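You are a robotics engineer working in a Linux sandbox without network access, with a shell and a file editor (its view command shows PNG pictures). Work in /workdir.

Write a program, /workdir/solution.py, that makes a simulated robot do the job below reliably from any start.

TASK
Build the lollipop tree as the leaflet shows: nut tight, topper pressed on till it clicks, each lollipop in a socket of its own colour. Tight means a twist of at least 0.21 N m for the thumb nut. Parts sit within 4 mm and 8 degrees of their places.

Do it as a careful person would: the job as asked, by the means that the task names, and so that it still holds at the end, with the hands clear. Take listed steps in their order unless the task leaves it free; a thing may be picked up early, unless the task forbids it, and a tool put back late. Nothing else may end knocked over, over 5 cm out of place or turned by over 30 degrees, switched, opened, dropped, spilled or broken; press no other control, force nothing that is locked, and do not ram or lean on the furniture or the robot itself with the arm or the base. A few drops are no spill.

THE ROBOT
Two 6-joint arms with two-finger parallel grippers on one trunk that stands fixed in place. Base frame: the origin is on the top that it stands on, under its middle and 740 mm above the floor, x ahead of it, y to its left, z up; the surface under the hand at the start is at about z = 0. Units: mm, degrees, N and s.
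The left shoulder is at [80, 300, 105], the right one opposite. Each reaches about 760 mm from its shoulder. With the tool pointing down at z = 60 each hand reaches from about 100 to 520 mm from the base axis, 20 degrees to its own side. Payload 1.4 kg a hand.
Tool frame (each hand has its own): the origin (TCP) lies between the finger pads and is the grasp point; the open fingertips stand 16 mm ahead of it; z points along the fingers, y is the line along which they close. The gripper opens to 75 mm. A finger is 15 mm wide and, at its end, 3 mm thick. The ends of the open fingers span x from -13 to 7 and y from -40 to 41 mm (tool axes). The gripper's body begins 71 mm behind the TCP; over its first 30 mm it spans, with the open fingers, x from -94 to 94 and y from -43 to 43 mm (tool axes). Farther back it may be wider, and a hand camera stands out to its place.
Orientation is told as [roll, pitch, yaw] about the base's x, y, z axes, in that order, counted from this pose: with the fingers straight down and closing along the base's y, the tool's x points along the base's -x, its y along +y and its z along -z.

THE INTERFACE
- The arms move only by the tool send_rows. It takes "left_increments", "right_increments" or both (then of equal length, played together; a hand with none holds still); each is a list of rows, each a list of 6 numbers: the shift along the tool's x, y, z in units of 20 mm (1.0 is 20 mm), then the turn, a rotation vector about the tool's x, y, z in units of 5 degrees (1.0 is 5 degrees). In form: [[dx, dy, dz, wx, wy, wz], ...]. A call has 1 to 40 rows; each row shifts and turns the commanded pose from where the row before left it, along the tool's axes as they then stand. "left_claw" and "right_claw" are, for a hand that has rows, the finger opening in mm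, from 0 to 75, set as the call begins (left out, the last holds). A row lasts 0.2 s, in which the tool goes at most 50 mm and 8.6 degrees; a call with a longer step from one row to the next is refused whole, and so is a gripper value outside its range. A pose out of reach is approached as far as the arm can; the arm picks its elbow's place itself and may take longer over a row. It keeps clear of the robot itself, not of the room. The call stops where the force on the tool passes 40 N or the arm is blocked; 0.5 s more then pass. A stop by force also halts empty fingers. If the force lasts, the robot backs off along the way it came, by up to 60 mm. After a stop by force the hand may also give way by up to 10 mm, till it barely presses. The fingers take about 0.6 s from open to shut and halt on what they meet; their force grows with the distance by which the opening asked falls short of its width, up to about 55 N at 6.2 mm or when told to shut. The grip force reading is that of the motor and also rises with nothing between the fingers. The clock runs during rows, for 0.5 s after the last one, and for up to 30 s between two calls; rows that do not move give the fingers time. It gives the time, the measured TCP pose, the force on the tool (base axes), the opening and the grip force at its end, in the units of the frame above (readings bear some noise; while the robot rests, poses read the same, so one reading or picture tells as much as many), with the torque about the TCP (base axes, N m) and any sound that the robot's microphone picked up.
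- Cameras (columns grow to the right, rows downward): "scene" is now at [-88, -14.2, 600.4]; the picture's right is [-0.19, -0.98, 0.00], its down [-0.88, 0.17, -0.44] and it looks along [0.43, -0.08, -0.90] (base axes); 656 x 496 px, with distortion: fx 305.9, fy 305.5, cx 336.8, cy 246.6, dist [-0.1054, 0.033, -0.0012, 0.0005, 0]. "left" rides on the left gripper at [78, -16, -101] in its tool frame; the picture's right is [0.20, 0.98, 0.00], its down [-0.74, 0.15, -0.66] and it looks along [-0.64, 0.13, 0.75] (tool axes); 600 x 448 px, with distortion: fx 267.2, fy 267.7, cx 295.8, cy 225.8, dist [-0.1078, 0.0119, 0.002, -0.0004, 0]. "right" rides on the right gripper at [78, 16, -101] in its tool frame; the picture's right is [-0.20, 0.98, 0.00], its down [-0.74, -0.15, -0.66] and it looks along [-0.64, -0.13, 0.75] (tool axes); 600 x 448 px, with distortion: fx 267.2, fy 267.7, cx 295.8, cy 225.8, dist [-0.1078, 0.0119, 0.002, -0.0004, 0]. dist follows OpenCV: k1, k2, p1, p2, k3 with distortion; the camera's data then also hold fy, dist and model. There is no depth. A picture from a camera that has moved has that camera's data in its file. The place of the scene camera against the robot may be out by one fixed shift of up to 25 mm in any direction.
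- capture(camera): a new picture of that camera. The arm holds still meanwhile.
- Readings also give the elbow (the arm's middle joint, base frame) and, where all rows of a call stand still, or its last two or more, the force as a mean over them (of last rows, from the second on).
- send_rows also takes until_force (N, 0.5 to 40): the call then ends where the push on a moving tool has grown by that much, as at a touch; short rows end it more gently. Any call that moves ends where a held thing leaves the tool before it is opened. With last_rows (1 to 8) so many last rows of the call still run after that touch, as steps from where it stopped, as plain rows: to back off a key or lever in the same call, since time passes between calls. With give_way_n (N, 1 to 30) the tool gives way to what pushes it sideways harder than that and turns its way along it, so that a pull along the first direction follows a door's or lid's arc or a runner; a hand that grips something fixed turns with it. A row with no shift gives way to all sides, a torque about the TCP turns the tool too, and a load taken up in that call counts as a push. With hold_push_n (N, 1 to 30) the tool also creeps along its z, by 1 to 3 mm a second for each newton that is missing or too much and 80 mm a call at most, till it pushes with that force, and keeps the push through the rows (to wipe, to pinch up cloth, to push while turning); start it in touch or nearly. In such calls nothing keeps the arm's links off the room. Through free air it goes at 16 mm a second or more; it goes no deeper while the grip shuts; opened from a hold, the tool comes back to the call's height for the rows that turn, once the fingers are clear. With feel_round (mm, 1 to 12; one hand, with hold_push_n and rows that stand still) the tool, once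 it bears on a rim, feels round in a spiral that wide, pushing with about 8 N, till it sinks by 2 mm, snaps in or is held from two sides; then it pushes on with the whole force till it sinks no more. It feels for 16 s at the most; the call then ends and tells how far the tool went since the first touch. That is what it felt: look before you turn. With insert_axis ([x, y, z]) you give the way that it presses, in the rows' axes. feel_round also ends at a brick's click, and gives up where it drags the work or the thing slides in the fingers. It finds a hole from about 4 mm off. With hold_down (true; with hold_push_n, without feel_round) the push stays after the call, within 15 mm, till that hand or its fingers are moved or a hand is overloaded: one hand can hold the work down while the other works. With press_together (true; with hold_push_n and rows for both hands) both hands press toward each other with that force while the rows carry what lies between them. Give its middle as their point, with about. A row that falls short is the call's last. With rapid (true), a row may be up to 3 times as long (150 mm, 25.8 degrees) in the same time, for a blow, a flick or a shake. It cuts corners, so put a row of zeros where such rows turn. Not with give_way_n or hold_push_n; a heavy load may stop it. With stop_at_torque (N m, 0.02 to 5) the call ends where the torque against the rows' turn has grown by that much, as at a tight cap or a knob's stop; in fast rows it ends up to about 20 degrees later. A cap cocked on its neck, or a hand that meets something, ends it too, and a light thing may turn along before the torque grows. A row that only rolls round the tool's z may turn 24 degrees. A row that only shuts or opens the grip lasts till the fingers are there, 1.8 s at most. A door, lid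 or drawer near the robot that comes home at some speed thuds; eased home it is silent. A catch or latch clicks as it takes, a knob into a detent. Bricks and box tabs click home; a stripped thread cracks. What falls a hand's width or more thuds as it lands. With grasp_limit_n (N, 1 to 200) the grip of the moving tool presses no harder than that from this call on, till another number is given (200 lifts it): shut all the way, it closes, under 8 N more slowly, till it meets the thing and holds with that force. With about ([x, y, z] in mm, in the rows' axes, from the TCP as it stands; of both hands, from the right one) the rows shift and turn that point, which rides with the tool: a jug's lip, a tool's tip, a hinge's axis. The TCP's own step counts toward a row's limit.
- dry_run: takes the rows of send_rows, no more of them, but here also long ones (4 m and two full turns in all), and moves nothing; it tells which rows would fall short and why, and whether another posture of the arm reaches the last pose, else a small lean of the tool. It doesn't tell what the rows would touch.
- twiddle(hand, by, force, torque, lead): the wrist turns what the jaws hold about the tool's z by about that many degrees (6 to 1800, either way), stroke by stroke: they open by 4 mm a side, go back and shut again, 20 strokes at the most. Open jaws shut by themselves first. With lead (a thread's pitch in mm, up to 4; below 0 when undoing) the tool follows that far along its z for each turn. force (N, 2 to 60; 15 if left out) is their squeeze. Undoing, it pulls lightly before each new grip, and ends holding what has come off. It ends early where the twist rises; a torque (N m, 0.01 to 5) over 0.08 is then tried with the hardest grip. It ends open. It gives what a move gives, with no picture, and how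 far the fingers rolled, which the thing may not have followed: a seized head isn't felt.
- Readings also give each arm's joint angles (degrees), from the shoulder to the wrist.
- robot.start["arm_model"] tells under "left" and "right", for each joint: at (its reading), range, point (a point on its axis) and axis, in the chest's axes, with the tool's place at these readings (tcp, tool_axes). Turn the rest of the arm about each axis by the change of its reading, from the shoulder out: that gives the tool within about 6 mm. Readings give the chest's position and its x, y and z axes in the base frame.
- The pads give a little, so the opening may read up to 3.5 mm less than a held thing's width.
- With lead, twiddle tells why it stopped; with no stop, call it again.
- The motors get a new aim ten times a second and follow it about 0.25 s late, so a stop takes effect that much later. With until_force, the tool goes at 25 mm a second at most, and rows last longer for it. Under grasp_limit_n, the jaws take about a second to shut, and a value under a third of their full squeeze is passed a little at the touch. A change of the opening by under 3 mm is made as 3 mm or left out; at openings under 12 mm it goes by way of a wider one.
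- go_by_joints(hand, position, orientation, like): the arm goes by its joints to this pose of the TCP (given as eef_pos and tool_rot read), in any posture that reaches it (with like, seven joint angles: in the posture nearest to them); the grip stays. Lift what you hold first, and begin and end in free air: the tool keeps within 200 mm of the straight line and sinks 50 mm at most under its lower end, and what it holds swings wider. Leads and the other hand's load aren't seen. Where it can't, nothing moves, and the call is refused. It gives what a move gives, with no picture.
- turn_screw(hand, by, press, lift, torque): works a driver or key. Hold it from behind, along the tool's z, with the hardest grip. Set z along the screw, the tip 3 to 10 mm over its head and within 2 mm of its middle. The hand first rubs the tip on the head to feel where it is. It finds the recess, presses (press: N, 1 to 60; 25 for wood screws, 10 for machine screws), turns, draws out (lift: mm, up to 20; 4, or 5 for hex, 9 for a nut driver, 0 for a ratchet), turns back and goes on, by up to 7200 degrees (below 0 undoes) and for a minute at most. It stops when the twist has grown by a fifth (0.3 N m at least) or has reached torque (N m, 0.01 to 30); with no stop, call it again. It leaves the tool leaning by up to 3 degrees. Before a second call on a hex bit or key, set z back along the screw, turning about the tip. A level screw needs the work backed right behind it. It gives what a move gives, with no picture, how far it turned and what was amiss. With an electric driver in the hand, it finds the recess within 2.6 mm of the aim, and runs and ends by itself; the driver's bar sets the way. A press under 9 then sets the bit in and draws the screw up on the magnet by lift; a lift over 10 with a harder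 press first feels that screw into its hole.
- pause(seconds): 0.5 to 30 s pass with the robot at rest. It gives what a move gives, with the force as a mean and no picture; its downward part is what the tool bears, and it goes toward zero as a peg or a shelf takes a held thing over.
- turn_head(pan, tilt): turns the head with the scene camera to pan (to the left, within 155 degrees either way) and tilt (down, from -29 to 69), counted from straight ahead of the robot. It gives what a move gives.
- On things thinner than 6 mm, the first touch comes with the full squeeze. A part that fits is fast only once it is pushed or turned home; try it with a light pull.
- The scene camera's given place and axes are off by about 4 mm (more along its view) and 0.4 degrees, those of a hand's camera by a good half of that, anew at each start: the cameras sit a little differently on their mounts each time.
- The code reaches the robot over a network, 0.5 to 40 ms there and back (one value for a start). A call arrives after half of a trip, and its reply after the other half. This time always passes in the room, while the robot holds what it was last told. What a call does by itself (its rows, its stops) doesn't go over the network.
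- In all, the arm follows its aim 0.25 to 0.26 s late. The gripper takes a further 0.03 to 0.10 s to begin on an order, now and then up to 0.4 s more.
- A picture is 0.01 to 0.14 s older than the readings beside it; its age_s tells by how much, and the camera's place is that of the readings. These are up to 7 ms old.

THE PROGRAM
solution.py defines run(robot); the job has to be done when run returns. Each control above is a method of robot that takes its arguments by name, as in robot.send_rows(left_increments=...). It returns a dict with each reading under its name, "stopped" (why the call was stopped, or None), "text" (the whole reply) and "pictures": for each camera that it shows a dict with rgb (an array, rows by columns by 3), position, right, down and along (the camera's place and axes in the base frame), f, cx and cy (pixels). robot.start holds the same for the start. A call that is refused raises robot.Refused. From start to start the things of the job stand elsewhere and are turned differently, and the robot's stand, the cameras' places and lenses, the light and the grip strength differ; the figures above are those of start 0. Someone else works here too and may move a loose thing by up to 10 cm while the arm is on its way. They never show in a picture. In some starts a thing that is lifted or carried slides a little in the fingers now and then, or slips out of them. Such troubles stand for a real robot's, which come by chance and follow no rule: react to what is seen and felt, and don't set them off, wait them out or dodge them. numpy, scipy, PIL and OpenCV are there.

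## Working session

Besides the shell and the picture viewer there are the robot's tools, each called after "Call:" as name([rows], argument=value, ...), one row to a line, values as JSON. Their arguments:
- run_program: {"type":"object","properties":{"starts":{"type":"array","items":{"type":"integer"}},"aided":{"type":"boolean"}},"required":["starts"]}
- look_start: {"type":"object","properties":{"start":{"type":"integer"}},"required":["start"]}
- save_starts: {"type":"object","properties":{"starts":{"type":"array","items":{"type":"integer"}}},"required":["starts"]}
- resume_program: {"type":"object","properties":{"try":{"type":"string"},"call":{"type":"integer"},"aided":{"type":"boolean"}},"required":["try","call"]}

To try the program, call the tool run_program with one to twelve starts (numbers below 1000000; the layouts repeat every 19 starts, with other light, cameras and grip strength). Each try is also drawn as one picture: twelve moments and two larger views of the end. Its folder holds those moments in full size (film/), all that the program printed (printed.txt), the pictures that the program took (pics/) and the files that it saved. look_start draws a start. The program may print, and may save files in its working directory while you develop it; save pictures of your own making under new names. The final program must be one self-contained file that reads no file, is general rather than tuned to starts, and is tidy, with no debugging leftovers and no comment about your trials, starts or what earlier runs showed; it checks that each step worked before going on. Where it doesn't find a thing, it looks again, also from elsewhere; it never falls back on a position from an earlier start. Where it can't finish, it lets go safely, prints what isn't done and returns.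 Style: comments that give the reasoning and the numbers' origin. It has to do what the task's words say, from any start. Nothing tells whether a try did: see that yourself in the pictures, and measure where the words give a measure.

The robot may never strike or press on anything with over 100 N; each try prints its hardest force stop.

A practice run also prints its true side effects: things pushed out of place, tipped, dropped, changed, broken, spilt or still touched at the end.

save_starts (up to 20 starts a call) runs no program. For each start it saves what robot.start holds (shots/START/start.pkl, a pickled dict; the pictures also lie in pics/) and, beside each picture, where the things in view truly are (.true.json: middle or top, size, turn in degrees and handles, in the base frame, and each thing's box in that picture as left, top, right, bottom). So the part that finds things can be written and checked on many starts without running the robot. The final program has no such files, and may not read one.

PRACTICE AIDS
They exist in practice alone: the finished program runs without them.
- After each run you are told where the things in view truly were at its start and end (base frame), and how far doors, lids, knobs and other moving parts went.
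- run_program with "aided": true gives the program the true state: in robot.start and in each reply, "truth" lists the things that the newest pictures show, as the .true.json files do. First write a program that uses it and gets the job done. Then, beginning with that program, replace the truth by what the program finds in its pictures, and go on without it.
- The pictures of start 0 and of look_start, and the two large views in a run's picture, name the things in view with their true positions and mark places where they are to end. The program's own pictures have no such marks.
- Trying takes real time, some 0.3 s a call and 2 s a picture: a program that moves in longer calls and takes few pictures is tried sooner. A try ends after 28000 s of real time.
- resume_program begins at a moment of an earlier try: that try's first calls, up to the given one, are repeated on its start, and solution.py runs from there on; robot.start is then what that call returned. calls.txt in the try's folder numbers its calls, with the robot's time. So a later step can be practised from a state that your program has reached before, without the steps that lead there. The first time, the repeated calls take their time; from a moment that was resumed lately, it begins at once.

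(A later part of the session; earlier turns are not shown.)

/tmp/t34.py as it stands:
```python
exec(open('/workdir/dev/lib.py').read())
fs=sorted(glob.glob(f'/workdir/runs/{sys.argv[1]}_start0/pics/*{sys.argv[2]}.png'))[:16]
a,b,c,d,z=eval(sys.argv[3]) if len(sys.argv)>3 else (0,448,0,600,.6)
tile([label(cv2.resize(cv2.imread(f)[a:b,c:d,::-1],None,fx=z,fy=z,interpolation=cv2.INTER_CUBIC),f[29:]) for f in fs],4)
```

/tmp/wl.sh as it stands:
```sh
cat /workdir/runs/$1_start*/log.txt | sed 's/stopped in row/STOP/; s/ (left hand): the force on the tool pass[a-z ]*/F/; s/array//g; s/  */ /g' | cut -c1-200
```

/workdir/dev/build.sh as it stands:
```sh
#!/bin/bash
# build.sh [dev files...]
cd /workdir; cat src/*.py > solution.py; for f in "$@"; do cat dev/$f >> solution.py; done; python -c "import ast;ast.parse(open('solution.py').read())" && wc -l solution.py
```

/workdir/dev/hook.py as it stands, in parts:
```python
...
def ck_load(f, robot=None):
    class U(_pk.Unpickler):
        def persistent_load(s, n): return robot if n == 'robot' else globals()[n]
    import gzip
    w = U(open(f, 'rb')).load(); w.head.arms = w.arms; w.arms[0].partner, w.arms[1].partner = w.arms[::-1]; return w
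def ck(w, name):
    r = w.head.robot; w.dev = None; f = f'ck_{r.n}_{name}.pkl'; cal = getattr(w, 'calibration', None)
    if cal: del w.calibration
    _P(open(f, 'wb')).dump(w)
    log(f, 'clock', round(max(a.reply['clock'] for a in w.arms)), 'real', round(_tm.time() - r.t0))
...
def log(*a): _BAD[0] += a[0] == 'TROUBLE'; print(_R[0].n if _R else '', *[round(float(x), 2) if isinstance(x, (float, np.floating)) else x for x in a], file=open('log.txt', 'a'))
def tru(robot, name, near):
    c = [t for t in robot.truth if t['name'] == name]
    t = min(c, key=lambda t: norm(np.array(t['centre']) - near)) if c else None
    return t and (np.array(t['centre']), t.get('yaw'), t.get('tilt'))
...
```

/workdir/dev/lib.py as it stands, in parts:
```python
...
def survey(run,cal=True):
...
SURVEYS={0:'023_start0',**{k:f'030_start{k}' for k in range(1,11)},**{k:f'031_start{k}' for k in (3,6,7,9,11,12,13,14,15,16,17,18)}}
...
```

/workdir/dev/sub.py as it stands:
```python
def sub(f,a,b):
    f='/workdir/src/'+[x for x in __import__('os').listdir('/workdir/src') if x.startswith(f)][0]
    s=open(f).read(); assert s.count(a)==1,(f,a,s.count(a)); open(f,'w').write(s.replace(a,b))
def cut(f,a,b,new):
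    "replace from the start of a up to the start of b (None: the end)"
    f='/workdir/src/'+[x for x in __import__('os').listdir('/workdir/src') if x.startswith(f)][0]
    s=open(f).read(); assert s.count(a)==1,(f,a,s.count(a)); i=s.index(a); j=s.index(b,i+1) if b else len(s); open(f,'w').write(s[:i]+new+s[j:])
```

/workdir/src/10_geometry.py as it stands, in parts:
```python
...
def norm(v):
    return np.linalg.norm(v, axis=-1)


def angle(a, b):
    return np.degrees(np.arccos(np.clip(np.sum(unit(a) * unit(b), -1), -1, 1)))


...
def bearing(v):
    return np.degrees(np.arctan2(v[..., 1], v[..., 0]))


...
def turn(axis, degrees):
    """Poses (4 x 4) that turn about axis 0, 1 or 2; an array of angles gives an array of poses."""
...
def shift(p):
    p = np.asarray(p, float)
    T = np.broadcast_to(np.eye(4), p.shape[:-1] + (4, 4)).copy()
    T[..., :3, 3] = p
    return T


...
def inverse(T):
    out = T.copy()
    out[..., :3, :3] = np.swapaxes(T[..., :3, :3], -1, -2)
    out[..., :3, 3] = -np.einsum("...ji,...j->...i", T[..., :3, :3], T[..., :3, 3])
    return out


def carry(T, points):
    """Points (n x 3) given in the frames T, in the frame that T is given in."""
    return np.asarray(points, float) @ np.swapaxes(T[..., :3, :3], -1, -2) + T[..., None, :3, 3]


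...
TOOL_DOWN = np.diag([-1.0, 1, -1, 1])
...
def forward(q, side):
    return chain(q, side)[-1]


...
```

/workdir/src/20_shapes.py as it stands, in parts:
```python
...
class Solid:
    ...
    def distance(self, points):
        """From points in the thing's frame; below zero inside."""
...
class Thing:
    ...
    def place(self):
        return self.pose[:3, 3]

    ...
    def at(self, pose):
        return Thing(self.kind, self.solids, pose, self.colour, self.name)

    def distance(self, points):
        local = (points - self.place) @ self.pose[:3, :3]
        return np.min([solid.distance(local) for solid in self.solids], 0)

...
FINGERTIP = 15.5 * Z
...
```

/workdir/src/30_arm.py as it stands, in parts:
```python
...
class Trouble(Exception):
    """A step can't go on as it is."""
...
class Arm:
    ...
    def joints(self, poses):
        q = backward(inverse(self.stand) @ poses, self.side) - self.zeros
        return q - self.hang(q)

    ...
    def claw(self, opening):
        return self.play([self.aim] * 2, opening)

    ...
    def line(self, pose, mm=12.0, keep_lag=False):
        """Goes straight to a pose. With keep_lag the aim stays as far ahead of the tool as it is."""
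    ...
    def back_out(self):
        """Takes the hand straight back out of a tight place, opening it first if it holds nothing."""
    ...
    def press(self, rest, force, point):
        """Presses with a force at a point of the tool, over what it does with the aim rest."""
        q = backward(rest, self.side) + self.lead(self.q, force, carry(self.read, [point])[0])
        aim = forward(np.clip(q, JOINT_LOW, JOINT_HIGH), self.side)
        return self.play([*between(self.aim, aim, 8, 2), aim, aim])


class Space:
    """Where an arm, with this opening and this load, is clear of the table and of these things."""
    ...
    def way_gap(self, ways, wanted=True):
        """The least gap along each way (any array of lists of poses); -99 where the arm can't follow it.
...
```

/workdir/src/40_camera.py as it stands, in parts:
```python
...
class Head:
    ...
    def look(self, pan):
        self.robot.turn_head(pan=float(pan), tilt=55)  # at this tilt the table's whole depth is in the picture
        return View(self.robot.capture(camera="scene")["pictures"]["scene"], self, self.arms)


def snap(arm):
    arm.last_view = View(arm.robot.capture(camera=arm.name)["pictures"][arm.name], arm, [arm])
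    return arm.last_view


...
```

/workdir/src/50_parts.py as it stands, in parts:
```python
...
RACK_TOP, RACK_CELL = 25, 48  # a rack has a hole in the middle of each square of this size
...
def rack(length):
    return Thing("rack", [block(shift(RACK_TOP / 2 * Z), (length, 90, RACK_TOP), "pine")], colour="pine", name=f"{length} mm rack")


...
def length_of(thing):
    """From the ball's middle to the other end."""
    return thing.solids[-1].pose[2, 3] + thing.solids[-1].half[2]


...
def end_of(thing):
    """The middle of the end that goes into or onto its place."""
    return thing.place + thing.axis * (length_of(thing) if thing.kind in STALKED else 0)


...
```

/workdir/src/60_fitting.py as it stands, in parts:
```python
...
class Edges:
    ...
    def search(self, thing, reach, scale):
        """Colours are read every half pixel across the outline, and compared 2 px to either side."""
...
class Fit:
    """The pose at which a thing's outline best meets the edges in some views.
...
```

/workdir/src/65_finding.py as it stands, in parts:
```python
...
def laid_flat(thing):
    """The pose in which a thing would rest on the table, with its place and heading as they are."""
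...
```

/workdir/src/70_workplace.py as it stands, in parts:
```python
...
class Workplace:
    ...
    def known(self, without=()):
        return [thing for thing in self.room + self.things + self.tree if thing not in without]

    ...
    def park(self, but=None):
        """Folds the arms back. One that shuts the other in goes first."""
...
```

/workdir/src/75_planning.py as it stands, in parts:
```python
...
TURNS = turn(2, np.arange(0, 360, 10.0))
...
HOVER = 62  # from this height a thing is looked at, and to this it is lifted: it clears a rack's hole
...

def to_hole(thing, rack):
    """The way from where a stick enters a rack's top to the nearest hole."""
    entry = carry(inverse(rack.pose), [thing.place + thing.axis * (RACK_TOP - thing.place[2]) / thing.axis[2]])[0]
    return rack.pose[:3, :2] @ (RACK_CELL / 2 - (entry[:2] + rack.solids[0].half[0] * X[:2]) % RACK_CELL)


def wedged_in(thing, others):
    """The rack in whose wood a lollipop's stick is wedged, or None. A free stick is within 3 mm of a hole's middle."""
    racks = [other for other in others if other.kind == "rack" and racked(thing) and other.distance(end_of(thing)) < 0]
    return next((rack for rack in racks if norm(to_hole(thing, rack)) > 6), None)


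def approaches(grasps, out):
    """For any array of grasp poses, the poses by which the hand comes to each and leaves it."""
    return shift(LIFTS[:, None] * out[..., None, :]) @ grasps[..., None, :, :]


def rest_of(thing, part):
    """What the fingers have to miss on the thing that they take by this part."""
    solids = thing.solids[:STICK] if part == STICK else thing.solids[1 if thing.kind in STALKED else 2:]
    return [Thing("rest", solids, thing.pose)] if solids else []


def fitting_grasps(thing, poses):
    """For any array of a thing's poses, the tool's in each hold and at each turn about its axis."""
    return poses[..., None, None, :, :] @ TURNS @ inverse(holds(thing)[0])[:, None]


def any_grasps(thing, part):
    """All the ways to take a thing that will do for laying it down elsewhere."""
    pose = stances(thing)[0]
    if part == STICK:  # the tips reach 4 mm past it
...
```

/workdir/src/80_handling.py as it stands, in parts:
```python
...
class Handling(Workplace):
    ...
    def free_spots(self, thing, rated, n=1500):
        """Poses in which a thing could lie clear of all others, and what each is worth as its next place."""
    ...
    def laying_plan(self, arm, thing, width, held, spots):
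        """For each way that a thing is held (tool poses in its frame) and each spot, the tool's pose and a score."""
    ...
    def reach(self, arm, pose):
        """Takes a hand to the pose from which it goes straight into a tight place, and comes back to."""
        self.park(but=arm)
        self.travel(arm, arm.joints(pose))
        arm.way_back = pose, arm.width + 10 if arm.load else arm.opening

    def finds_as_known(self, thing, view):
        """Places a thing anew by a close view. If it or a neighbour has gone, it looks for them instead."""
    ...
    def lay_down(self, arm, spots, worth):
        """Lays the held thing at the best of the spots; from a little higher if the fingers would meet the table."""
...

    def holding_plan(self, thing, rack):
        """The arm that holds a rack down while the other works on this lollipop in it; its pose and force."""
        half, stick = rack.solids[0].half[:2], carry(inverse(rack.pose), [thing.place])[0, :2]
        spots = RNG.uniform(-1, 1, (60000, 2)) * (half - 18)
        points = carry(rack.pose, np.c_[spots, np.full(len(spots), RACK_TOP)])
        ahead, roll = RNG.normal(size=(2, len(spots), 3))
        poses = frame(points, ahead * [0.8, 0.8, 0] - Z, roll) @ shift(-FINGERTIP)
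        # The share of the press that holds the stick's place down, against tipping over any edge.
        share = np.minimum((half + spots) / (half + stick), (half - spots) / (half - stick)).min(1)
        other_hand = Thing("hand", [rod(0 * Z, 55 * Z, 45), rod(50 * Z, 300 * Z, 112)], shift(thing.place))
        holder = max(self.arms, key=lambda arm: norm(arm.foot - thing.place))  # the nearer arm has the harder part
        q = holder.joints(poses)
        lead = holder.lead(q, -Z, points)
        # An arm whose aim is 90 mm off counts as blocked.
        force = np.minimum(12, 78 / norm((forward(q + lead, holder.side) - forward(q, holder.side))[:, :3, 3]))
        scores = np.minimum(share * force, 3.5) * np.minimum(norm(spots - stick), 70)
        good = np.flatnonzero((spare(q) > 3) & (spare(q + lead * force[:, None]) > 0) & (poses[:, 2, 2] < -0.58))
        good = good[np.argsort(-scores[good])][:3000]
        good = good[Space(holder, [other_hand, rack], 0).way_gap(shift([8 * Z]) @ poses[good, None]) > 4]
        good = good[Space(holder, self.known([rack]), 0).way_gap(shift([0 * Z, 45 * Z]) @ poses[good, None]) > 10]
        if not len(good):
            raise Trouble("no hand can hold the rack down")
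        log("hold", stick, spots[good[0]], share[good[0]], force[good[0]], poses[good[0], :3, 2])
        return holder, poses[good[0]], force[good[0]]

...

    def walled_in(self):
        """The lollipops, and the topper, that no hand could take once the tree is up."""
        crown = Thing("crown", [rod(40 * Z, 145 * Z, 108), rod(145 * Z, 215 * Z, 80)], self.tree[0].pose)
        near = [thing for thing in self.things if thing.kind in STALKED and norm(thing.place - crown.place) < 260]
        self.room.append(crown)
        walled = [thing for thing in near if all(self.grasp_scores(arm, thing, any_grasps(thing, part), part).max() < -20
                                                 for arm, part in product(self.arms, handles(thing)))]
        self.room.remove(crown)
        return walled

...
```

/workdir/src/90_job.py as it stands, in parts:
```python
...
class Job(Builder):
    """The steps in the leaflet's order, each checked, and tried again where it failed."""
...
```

```bash
cd /workdir; python - <<'EOF'
exec(open('/workdir/dev/sub.py').read())
cut('75','def to_hole(','def approaches(','''def wedged_in(thing, others):
    """The rack in whose wood a lollipop's stick is wedged, or None. A free stick is within 3 mm of a hole's middle."""
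    for other in others:
        if other.kind == "rack" and thing.kind == "lollipop" and other.distance(end_of(thing)) < -1:
            end = carry(inverse(other.pose), [end_of(thing)])[0] + other.solids[0].half[0] * X
            return other if norm(end[:2] % RACK_CELL - RACK_CELL / 2) > 6 else None
    return None


PRIED = np.array([-44, 0, -50])  # so far back in the fingers, a ball is 79 mm from their tips: a stick's length


def prying_ways(thing, rack):
    """For each side, the poses of a hand that holds a racked ball far back and rolls over its tips on the rack.

    The ball goes half of the way that the roll would take it, so that the rack stays near its place.
    """
    lever = FINGERTIP - PRIED
    first = angle(lever, Z) - np.degrees(np.arccos(min(0.97, (thing.place[2] - RACK_TOP) / norm(lever))))
    poses = TURNS[:, None] @ TOOL_DOWN @ turn(1, -np.linspace(first, 28, 9)) @ shift(-FINGERTIP)
    balls = carry(poses, [PRIED])[..., 0, :]
    return shift((thing.place - (balls + balls[:, :1]) / 2) * [1, 1, 0] + RACK_TOP * Z) @ poses


''')
cut('80','    def holding_plan(','    def walled_in(','''    def prying_plan(self, thing, rack):
        """The arm, and the side from which its tips stand farthest from the rack's edges."""
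        ways, plans = prying_ways(thing, rack), []
        tips = carry(inverse(rack.pose) @ ways[:, 0], [FINGERTIP])[:, 0]
        inside = (rack.solids[0].half - np.abs(tips))[:, :2].min(1)
        for arm in self.arms:
            gaps = Space(arm, self.known([thing, rack]), 45).way_gap(np.concatenate([ways, shift(HOVER * Z) @ ways[:, ::8]], 1))
            scores = np.where(gaps > 8, inside, 0)
            plans.append((scores.max(), arm, scores.argmax()))
        room, arm, side = max(plans, key=lambda plan: plan[0])
        if room < 20:
            raise Trouble(f"no hand has room to ease the {thing.name} out of its rack")
        return arm, side

    def pry_out(self, thing, rack):
        """Eases a wedged lollipop out of its rack as a claw hammer draws a nail, and lays it down.

        The wood grips the stick with some 10 N and the rack weighs 1.5, so a pull would only lift it.
        """
        arm, side = self.prying_plan(thing, rack)
        arm.claw(45)
        self.reach(arm, shift(HOVER * Z) @ prying_ways(thing, rack)[side, 0])
        if not self.finds_as_known(thing, snap(arm)):
            return
        way = prying_ways(thing, rack)[side]

        def bear(pose):
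            """The stick comes in jerks, and one may stop the call; the next step then takes up the rest."""
            stopped = arm.press(forward(arm.joints(pose), arm.side), -12 * Z, FINGERTIP)
            snap(arm)
            log("bear", stopped and stopped[:20], (carry(arm.pose, [FINGERTIP]) - carry(pose, [FINGERTIP]))[0], angle(arm.pose[:3, 2], way[0][:3, 2]), arm.force, arm.opening, tru(arm.robot, thing.name, thing.place))
            return stopped

        arm.line(shift(8 * Z) @ way[0])
        bear(way[0])
        arm.claw(0)
        for pose in way[1:] if arm.opening > 10 else []:
            if bear(pose):
                bear(pose)
        arm.aim, down = arm.read, arm.pose
        arm.way_back = shift(HOVER * Z) @ down, 45
        arm.line(shift(25 * Z) @ down, 4)
        fit = Fit(rack, [snap(arm)], (10, 10, 4, 4, 4, 10), (24, 12, 6, 2))
        rack.pose = laid_flat(rack.at(fit.pose))
        log("rack", fit.quality, fit.pose[:3, 3], bearing(fit.pose[:3, 0]), angle(fit.pose[:3, 2], Z), arm.opening, tru(arm.robot, thing.name, thing.place))
        self.things.remove(thing)
        if arm.opening < 10 or fit.quality < 0.5 or angle(fit.pose[:3, 2], Z) > 4:  # the rack still hangs on it
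            arm.line(down, 4)
            arm.back_out()
            self.search(rack.place)
            return
        # The body hides a ball so far back. The stick stands about half way between upright and the hand's lean.
        arm.load, arm.width = thing.at(shift(PRIED) @ turn(1, 16)), arm.opening + 3
        arm.back_out()
        spots, worth = self.free_spots(arm.held, None)
        end = length_of(thing) * Z  # held so, it can't be laid flat; its ball drops the last 25 mm
        self.lay_down(arm, spots @ shift(end) @ turn(1, 20) @ shift(-end), worth)

''')
EOF
cat > dev/e13.py <<'EOF'
def experiment(robot, w):
    if w is None:
        w = Job(robot); w.survey(); ck(w, 'survey')
    w.play = 12; w.searched = None; w.failed = []
    for a in w.arms: a.width = 0; a.aim = a.read
    for _ in range(3):
        for t in list(w.things):
            r = wedged_in(t, w.things)
            if r:
                log('rack', r.place, bearing(r.pose[:3, 0]))
                w.pry_out(t, r); snap(w.arms[0])
    w.park(); w.head.look(30)
EOF
dev/build.sh hook.py e13.py; python - <<'EOF'
exec(open('/workdir/dev/lib.py').read())
for k in (0,13,15):
    w=ck_load(sorted(glob.glob(f'/workdir/runs/{SURVEYS[k]}/ck_*_survey.pkl'))[0])
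    T=[(t,wedged_in(t,w.things)) for t in w.things if wedged_in(t,w.things)]
    print(k,len(T))
    for t,r in T:
        arm,side=w.prying_plan(t,r); way=prying_ways(t,r)[side]; print(arm.name,side,carry(inverse(r.pose)@way,[FINGERTIP,PRIED]).reshape(-1,6), way[[0,-1],:3,2])
        th=t.at(way[-1]@shift(PRIED)@turn(1,16)); print(th.axis)
        w.things.remove(t); spots,worth=w.free_spots(th,None); end=length_of(t)*Z; spots=spots@shift(end)@turn(1,20)@shift(-end); print(spots[0][:3,3],spots[0][:3,2])
        poses,sc=w.laying_plan(arm,th,20,inverse(shift(PRIED)@turn(1,16))[None],shift(.5*Z)@spots); print((sc>0).sum(),len(spots),poses[0,(sc[0]+worth).argmax()])
EOF
```

```text
2827 solution.py
0 1
left 4 [[ -8.5   -3.28  24.78  35.32  26.72  83.15]
 [ -6.52  -1.92  24.78  33.35  25.35  87.17]
 [ -4.42  -0.47  24.78  31.25  23.91  90.8 ]
 [ -2.21   1.05  24.78  29.05  22.38  94.02]
 [  0.1    2.64  24.77  26.74  20.79  96.8 ]
 [  2.5    4.28  24.77  24.35  19.14  99.12]
 [  4.96   5.98  24.77  21.89  17.44 100.98]
 [  7.47   7.7   24.77  19.38  15.71 102.36]
 [ 10.03   9.46  24.77  16.83  13.96 103.25]] [[-0.11 -0.09 -0.99]
 [ 0.36  0.3  -0.88]]
[ 0.16  0.13 -0.98]
[ 243.76 -315.13   38.55] [-0.86 -0.17 -0.47]
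17 183 [[ -0.7   -0.03  -0.71  91.05]
 [ -0.02   1.    -0.02 125.05]
 [  0.72   0.    -0.7   35.57]
 [  0.     0.     0.     1.  ]]
13 0
15 0
```

Call:
resume_program(try="023_start0", call=60, aided=true)

```text
start 0: the program ran to its end; ended at 198 s after 76 calls; force stops 7, the hardest at 43 N; side effects: lt block tipped; picture: runs/052_start0/film.png
truly, at the start (base frame, mm): short sleeve middle [485.0, 202.0, 11.0], turned -13.0 degrees; long sleeve middle [312.0, 422.0, 23.0], turned -7.0 degrees; large tier middle [325.0, 115.0, 15.0], turned -89.0 degrees; small tier middle [324.0, -253.0, 15.0], turned 13.0 degrees; red lollipop middle [141.0, -32.0, 9.0], turned 76.0 degrees; yellow lollipop middle [273.0, -493.0, 9.0], turned 78.0 degrees; red lollipop middle [259.0, -555.0, 9.0], turned 91.0 degrees; yellow lollipop middle [348.0, 326.0, 51.0], turned 108.0 degrees; red lollipop middle [180.0, -387.0, 9.0], turned 151.0 degrees; yellow lollipop middle [453.0, -32.0, 9.0], turned -5.0 degrees; red lollipop middle [167.0, 216.0, 9.0], turned -56.0 degrees; yellow lollipop middle [495.0, 290.0, 9.0], turned 19.0 degrees; green lollipop middle [130.0, -134.0, 9.0], turned -158.0 degrees; purple lollipop middle [82.0, 62.0, 9.0], turned 15.0 degrees; orange lollipop middle [112.0, -498.0, 9.0], turned -120.0 degrees; green lollipop middle [424.0, 395.0, 9.0], turned -146.0 degrees
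truly, at the end (base frame, mm): short sleeve middle [485.0, 202.0, 11.0], turned -13.0 degrees; long sleeve middle [312.0, 422.0, 23.0], turned -7.0 degrees; large tier middle [225.0, 68.0, 15.0], turned -71.0 degrees; small tier middle [324.0, -253.0, 15.0], turned 13.0 degrees; red lollipop middle [121.0, -86.0, 8.0], turned 39.0 degrees; yellow lollipop middle [273.0, -493.0, 9.0], turned 78.0 degrees; red lollipop middle [259.0, -555.0, 9.0], turned 91.0 degrees; yellow lollipop middle [161.0, 62.0, 67.0], turned 154.0 degrees; red lollipop middle [180.0, -387.0, 9.0], turned 151.0 degrees; yellow lollipop middle [453.0, -32.0, 9.0], turned -5.0 degrees; red lollipop middle [172.0, 207.0, 8.0], turned -72.0 degrees; yellow lollipop middle [495.0, 290.0, 9.0], turned 19.0 degrees; green lollipop middle [128.0, -135.0, 8.0], turned -158.0 degrees; purple lollipop middle [82.0, 62.0, 9.0], turned 15.0 degrees; orange lollipop middle [112.0, -498.0, 9.0], turned -120.0 degrees; purple lollipop middle [447.0, -320.0, 9.0], turned -159.0 degrees
me(robot))
         ~~~~~~~~~~^^^^^^^^^^^^^^^^^^^^^^^
  File "solution.py", line 2826, in experiment
    w.pry_out(t, r); snap(w.arms[0])
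    ~~~~~~~~~^^^^^^
  File "solution.py", line 2180, in pry_out
    arm, side = self.prying_plan(thing, rack)
                ~~~~~~~~~~~~~~~~^^^^^^^^^^^^^
  File "solution.py", line 2172, in prying_plan
    raise Trouble(f"no hand has room to ease the {thing.name} out of its rack")
<run_path>.Trouble: no hand has room to ease the red lollipop out of its rack
```

```bash
cd /workdir; bash /tmp/wl.sh 052; cat runs/052*/printed.txt; python /tmp/t34.py 052 left "(60,400,100,500,1.0)"
```

```text
60 rack [310.4 299.5 0.2] 5.49
63 seen yellow lollipop 0.72 [0.3 0.2 0.1]
66 bear None [ 4.3 4.6 -0.2] 1.38 [ 0.9 1.6 12.8] 45.0 (([347., 326., 51.]), 108.0, 0)
69 bear None [2.1 2.7 2.2] 4.4 [ 2.9 4.7 12.3] 18.6 (([344., 325., 56.]), 114.0, 3)
71 bear None [-1.8 0.1 5.9] 7.78 [ 2.7 3.7 15.2] 18.6 (([341., 323., 63.]), 114.0, 6)
73 bear None [-6.3 -3.3 10. ] 11.37 [ 2.6 3.8 21. ] 18.6 (([338., 320., 69.]), 114.0, 10)
75 bear None [-9.9 -6.5 13.3] 14.62 [ 2.5 4.8 24. ] 18.6 (([335., 318., 75.]), 114.0, 13)
77 bear None [-14.8 -10.9 15.1] 17.6 [ 1.3 3.2 28. ] 18.6 (([333., 314., 80.]), 113.0, 16)
79 bear None [-19.2 -14.8 16.4] 21.13 [ 0.2 2.7 30.8] 18.6 (([329., 311., 86.]), 113.0, 20)
81 bear STOP 4 (le [-31.9 -25. 22. ] 21.43 [-0.1 -0.8 3.1] 18.9 (([317., 302., 86.]), 112.0, 19)
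83 bear STOP 8 (le [-44.7 -30.2 16.8] 18.03 [0.5 1.2 4.8] 18.9 (([306., 297., 79.]), 111.0, 16)
85 bear STOP 6 (le [-41.8 -37.2 18.9] 20.19 [-0.5 -1.3 -3.7] 18.9 (([308., 293., 80.]), 111.0, 15)
87 bear STOP 3 (le [-36.5 -35.2 19.8] 21.73 [0.4 0.8 0.5] 18.9 (([311., 293., 81.]), 111.0, 12)
89 rack 0.49 [324.4 294.6 -0.1] -0.31 7.04 18.9 (([306., 297., 100.]), 111.0, 14)
100 rack [268.2 288.1 0. ] -3.37
103 seen yellow lollipop 0.81 [-0.6 1.3 -1.3]
106 bear None [ 0.3 3.6 -0.6] 0.86 [-0.9 1.3 12. ] 44.7 (([308., 309., 56.]), 94.0, 5)
109 bear None [-1.8 3.7 1.1] 3.11 [ 3. 3.4 12.9] 18.6 (([305., 311., 59.]), 100.0, 7)
111 bear None [-5.6 1. 4.6] 6.0 [ 4. 3.3 17.1] 18.6 (([302., 309., 64.]), 101.0, 10)
113 bear None [-9. -1. 7.9] 8.88 [ 4.3 3.4 20.4] 18.6 (([299., 307., 70.]), 100.0, 13)
115 bear None [-13.6 -3.6 10.4] 11.7 [ 2.5 3.8 26.3] 18.6 (([296., 305., 75.]), 100.0, 16)
117 bear STOP 4 (le [-23.5 -8.6 14.1] 12.71 [1. 4.8 7.6] 18.6 (([288., 300., 78.]), 102.0, 17)
119 bear STOP 5 (le [-24.7 -3. 16.2] 13.63 [ 1.6 -0.2 3.6] 18.6 (([286., 302., 81.]), 105.0, 13)
121 bear None [-5.2 1. 8.3] 22.11 [ 0.9 -1.4 25.1] 19.5 (([302., 305., 74.]), 106.0, 15)
123 bear STOP 3 (le [-7. 0. 10.8] 23.53 [-1.2 2.7 3.4] 19.8 (([300., 304., 73.]), 105.0, 14)
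125 bear None [-5.8 3.1 1.2] 26.53 [-1.8 -1.7 20.3] 19.8 (([298., 304., 63.]), 105.0, 11)
127 bear None [-6.8 5.2 0.7] 30.27 [ 0.9 -1. 9.2] 19.8 (([297., 305., 64.]), 105.0, 13)
129 rack 0.86 [266.8 277.6 -0.6] 4.21 1.73 19.8 (([284., 303., 65.]), 106.0, 12)
135 laid [168.4 81.8 13.1] 0.5
136 rack [266.8 277.6 0. ] 4.21
me(robot))
         ~~~~~~~~~~^^^^^^^^^^^^^^^^^^^^^^^
  File "solution.py", line 2826, in experiment
    w.pry_out(t, r); snap(w.arms[0])
    ~~~~~~~~~^^^^^^
  File "solution.py", line 2180, in pry_out
    arm, side = self.prying_plan(thing, rack)
                ~~~~~~~~~~~~~~~~^^^^^^^^^^^^^
  File "solution.py", line 2172, in prying_plan
    raise Trouble(f"no hand has room to ease the {thing.name} out of its rack")
<run_path>.Trouble: no hand has room to ease the red lollipop out of its rack
```

View /tmp/a.png

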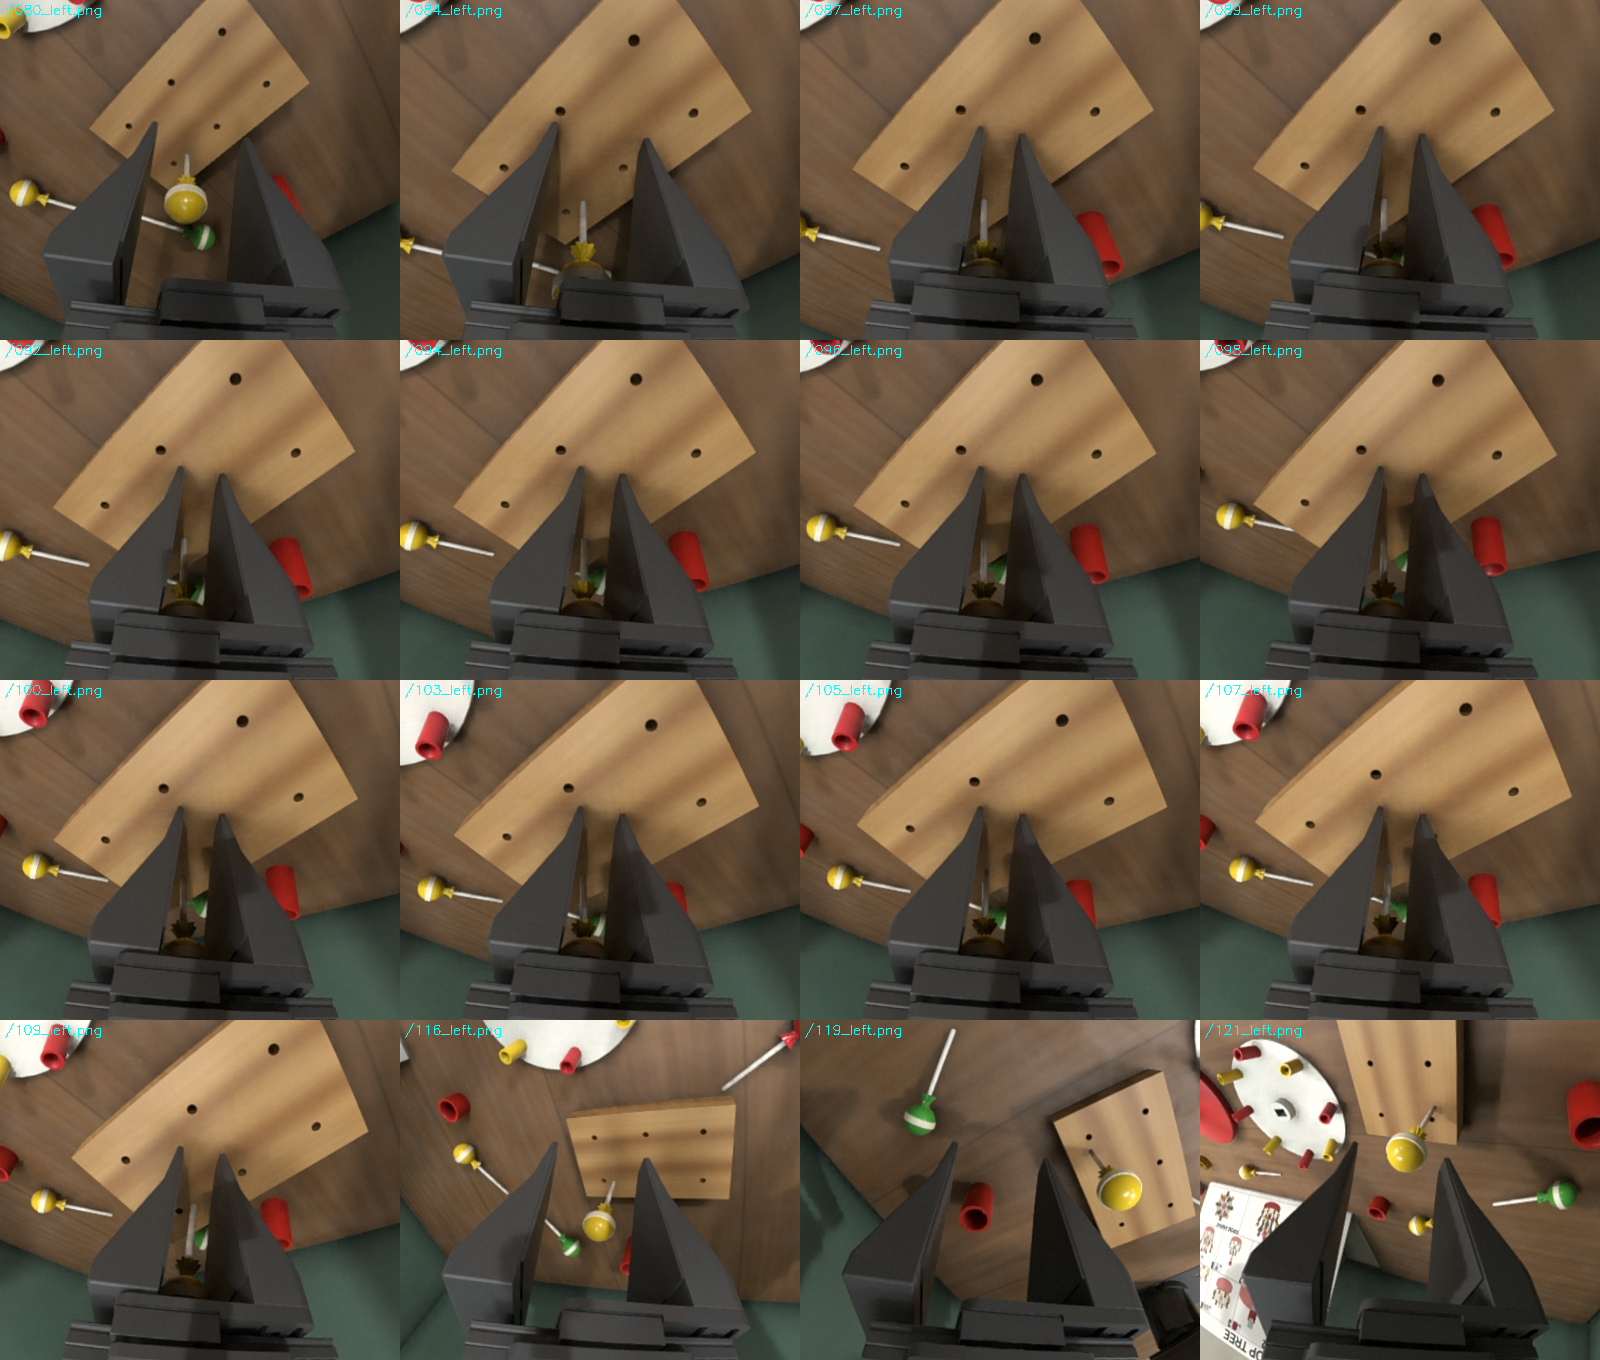

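```bash
cd /workdir; ls; ls dev src; wc -l src/*; cat dev/resume.txt; cat dev/e13.py; cat dev/e16.py
```

```text
dev
pics
runs
shots
solution.py
src
start0
dev:
build.sh
calls.py
det.py
dims.py
dry.py
e1.py
e10.py
e11.py
e12.py
e13.py
e14.py
e15.py
e16.py
e2.py
e3.py
e4.py
e5.py
e6.py
e7.py
e8.py
e9.py
exp_survey.py
full.py
hook.py
lib.py
mock.py
mont.py
old
resume.txt
sub.py

src:
00_head.py
10_geometry.py
20_shapes.py
30_arm.py
40_camera.py
50_parts.py
60_fitting.py
65_finding.py
68_calibration.py
70_workplace.py
75_planning.py
80_handling.py
85_building.py
90_job.py
    11 src/00_head.py
   190 src/10_geometry.py
   152 src/20_shapes.py
   329 src/30_arm.py
   115 src/40_camera.py
    83 src/50_parts.py
   164 src/60_fitting.py
   363 src/65_finding.py
   138 src/68_calibration.py
   223 src/70_workplace.py
   156 src/75_planning.py
   325 src/80_handling.py
   350 src/85_building.py
   160 src/90_job.py
  2759 total
023_start0/ck_60_survey.pkl
def experiment(robot, w):
    if w is None:
        w = Job(robot); w.survey(); ck(w, 'survey')
    w.play = 12; w.searched = None; w.failed = []
    for a in w.arms: a.width = 0; a.aim = a.read
    for _ in range(3):
        for t in list(w.things):
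            r = wedged_in(t, w.things)
            if r:
                log('rack', r.place, bearing(r.pose[:3, 0]))
                w.pry_out(t, r); snap(w.arms[0])
    w.park(); w.head.look(30)
def experiment(robot, w):
    if w is None:
        w = Job(robot); w.survey(); ck(w, 'survey')
    w.play = 12; w.searched = None; w.failed = []
    for a in w.arms: a.width = 0; a.aim = a.read
    thing = [t for t in w.things if wedged_in(t, w.things)][0]; rack = wedged_in(thing, w.things); self = w
    arm = w.arms[0]; D, P = 30, 12
    leans = np.arange(-12, 34, 4.0)
    def ways_for(thing):
        entry = thing.place + thing.axis * (RACK_TOP - thing.place[2]) / thing.axis[2]
        u = heading(bearing(rack.place - entry) + np.array([0, 20, -20, 40, -40]))
        return frame(entry + D * u, -Z, u)[:, None] @ turn(1, -leans) @ shift(-FINGERTIP)
    ways = ways_for(thing)
    gaps = Space(arm, self.known([thing, rack]), 45).way_gap(np.concatenate([shift(70 * Z) @ ways[:, :1], ways], 1))
    log('gaps', gaps, ways[0, 0, :3, 2], ways[0, -1, :3, 2], ways[0, 0, :3, 0])
    k = (gaps >= min(gaps.max(), 15)).argmax()
    arm.claw(45); w.reach(arm, shift(75 * Z) @ ways[k, 0]); v = snap(arm)
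    f = refit(thing, [v], w.known([thing]), (8, 4, 1.5)); log('seen', belief(thing, f), f.pose[:3, 3] - thing.place); thing.pose = f.pose
    way = ways_for(thing)[k]
    o = arm.partner
    arm.line(shift(10 * Z) @ way[0]); arm.settle(shift(3 * Z) @ way[0], FINGERTIP); snap(arm)
    q, eyes = w.viewpoints(o, [thing.place - 40 * Z], (170, 300), (8, 40), [arm.as_thing(arm.joints(way[-1]))])
    sc = np.abs(unit(eyes - thing.place) @ way[0][:3, 1]); log('watch', len(q), sc.max() if len(q) else 0)
    if len(q): w.travel(o, q[sc.argmax()]); snap(o)
    def rep(s, stopped):
        snap(arm); snap(o)
        log(s, stopped and stopped[:60], (carry(arm.pose, [FINGERTIP]) - carry(way[0], [FINGERTIP]))[0], round(angle(arm.pose[:3, 2], way[0][:3, 2]), 1), arm.force, arm.torque * 10, arm.opening, arm.reply['left_grip_force'], tru(robot, thing.name, thing.place))
    rep('down', arm.press(forward(arm.joints(way[0]), arm.side), -P * Z, FINGERTIP))
    rep('shut', arm.claw(0))
    for pose in way[1:]:
        rep('lever', arm.press(forward(arm.joints(pose), arm.side), -P * Z, FINGERTIP))
    for h in (3, 12, 25):
        rep('lift', arm.line(shift(h * Z) @ way[-1], 4))
```

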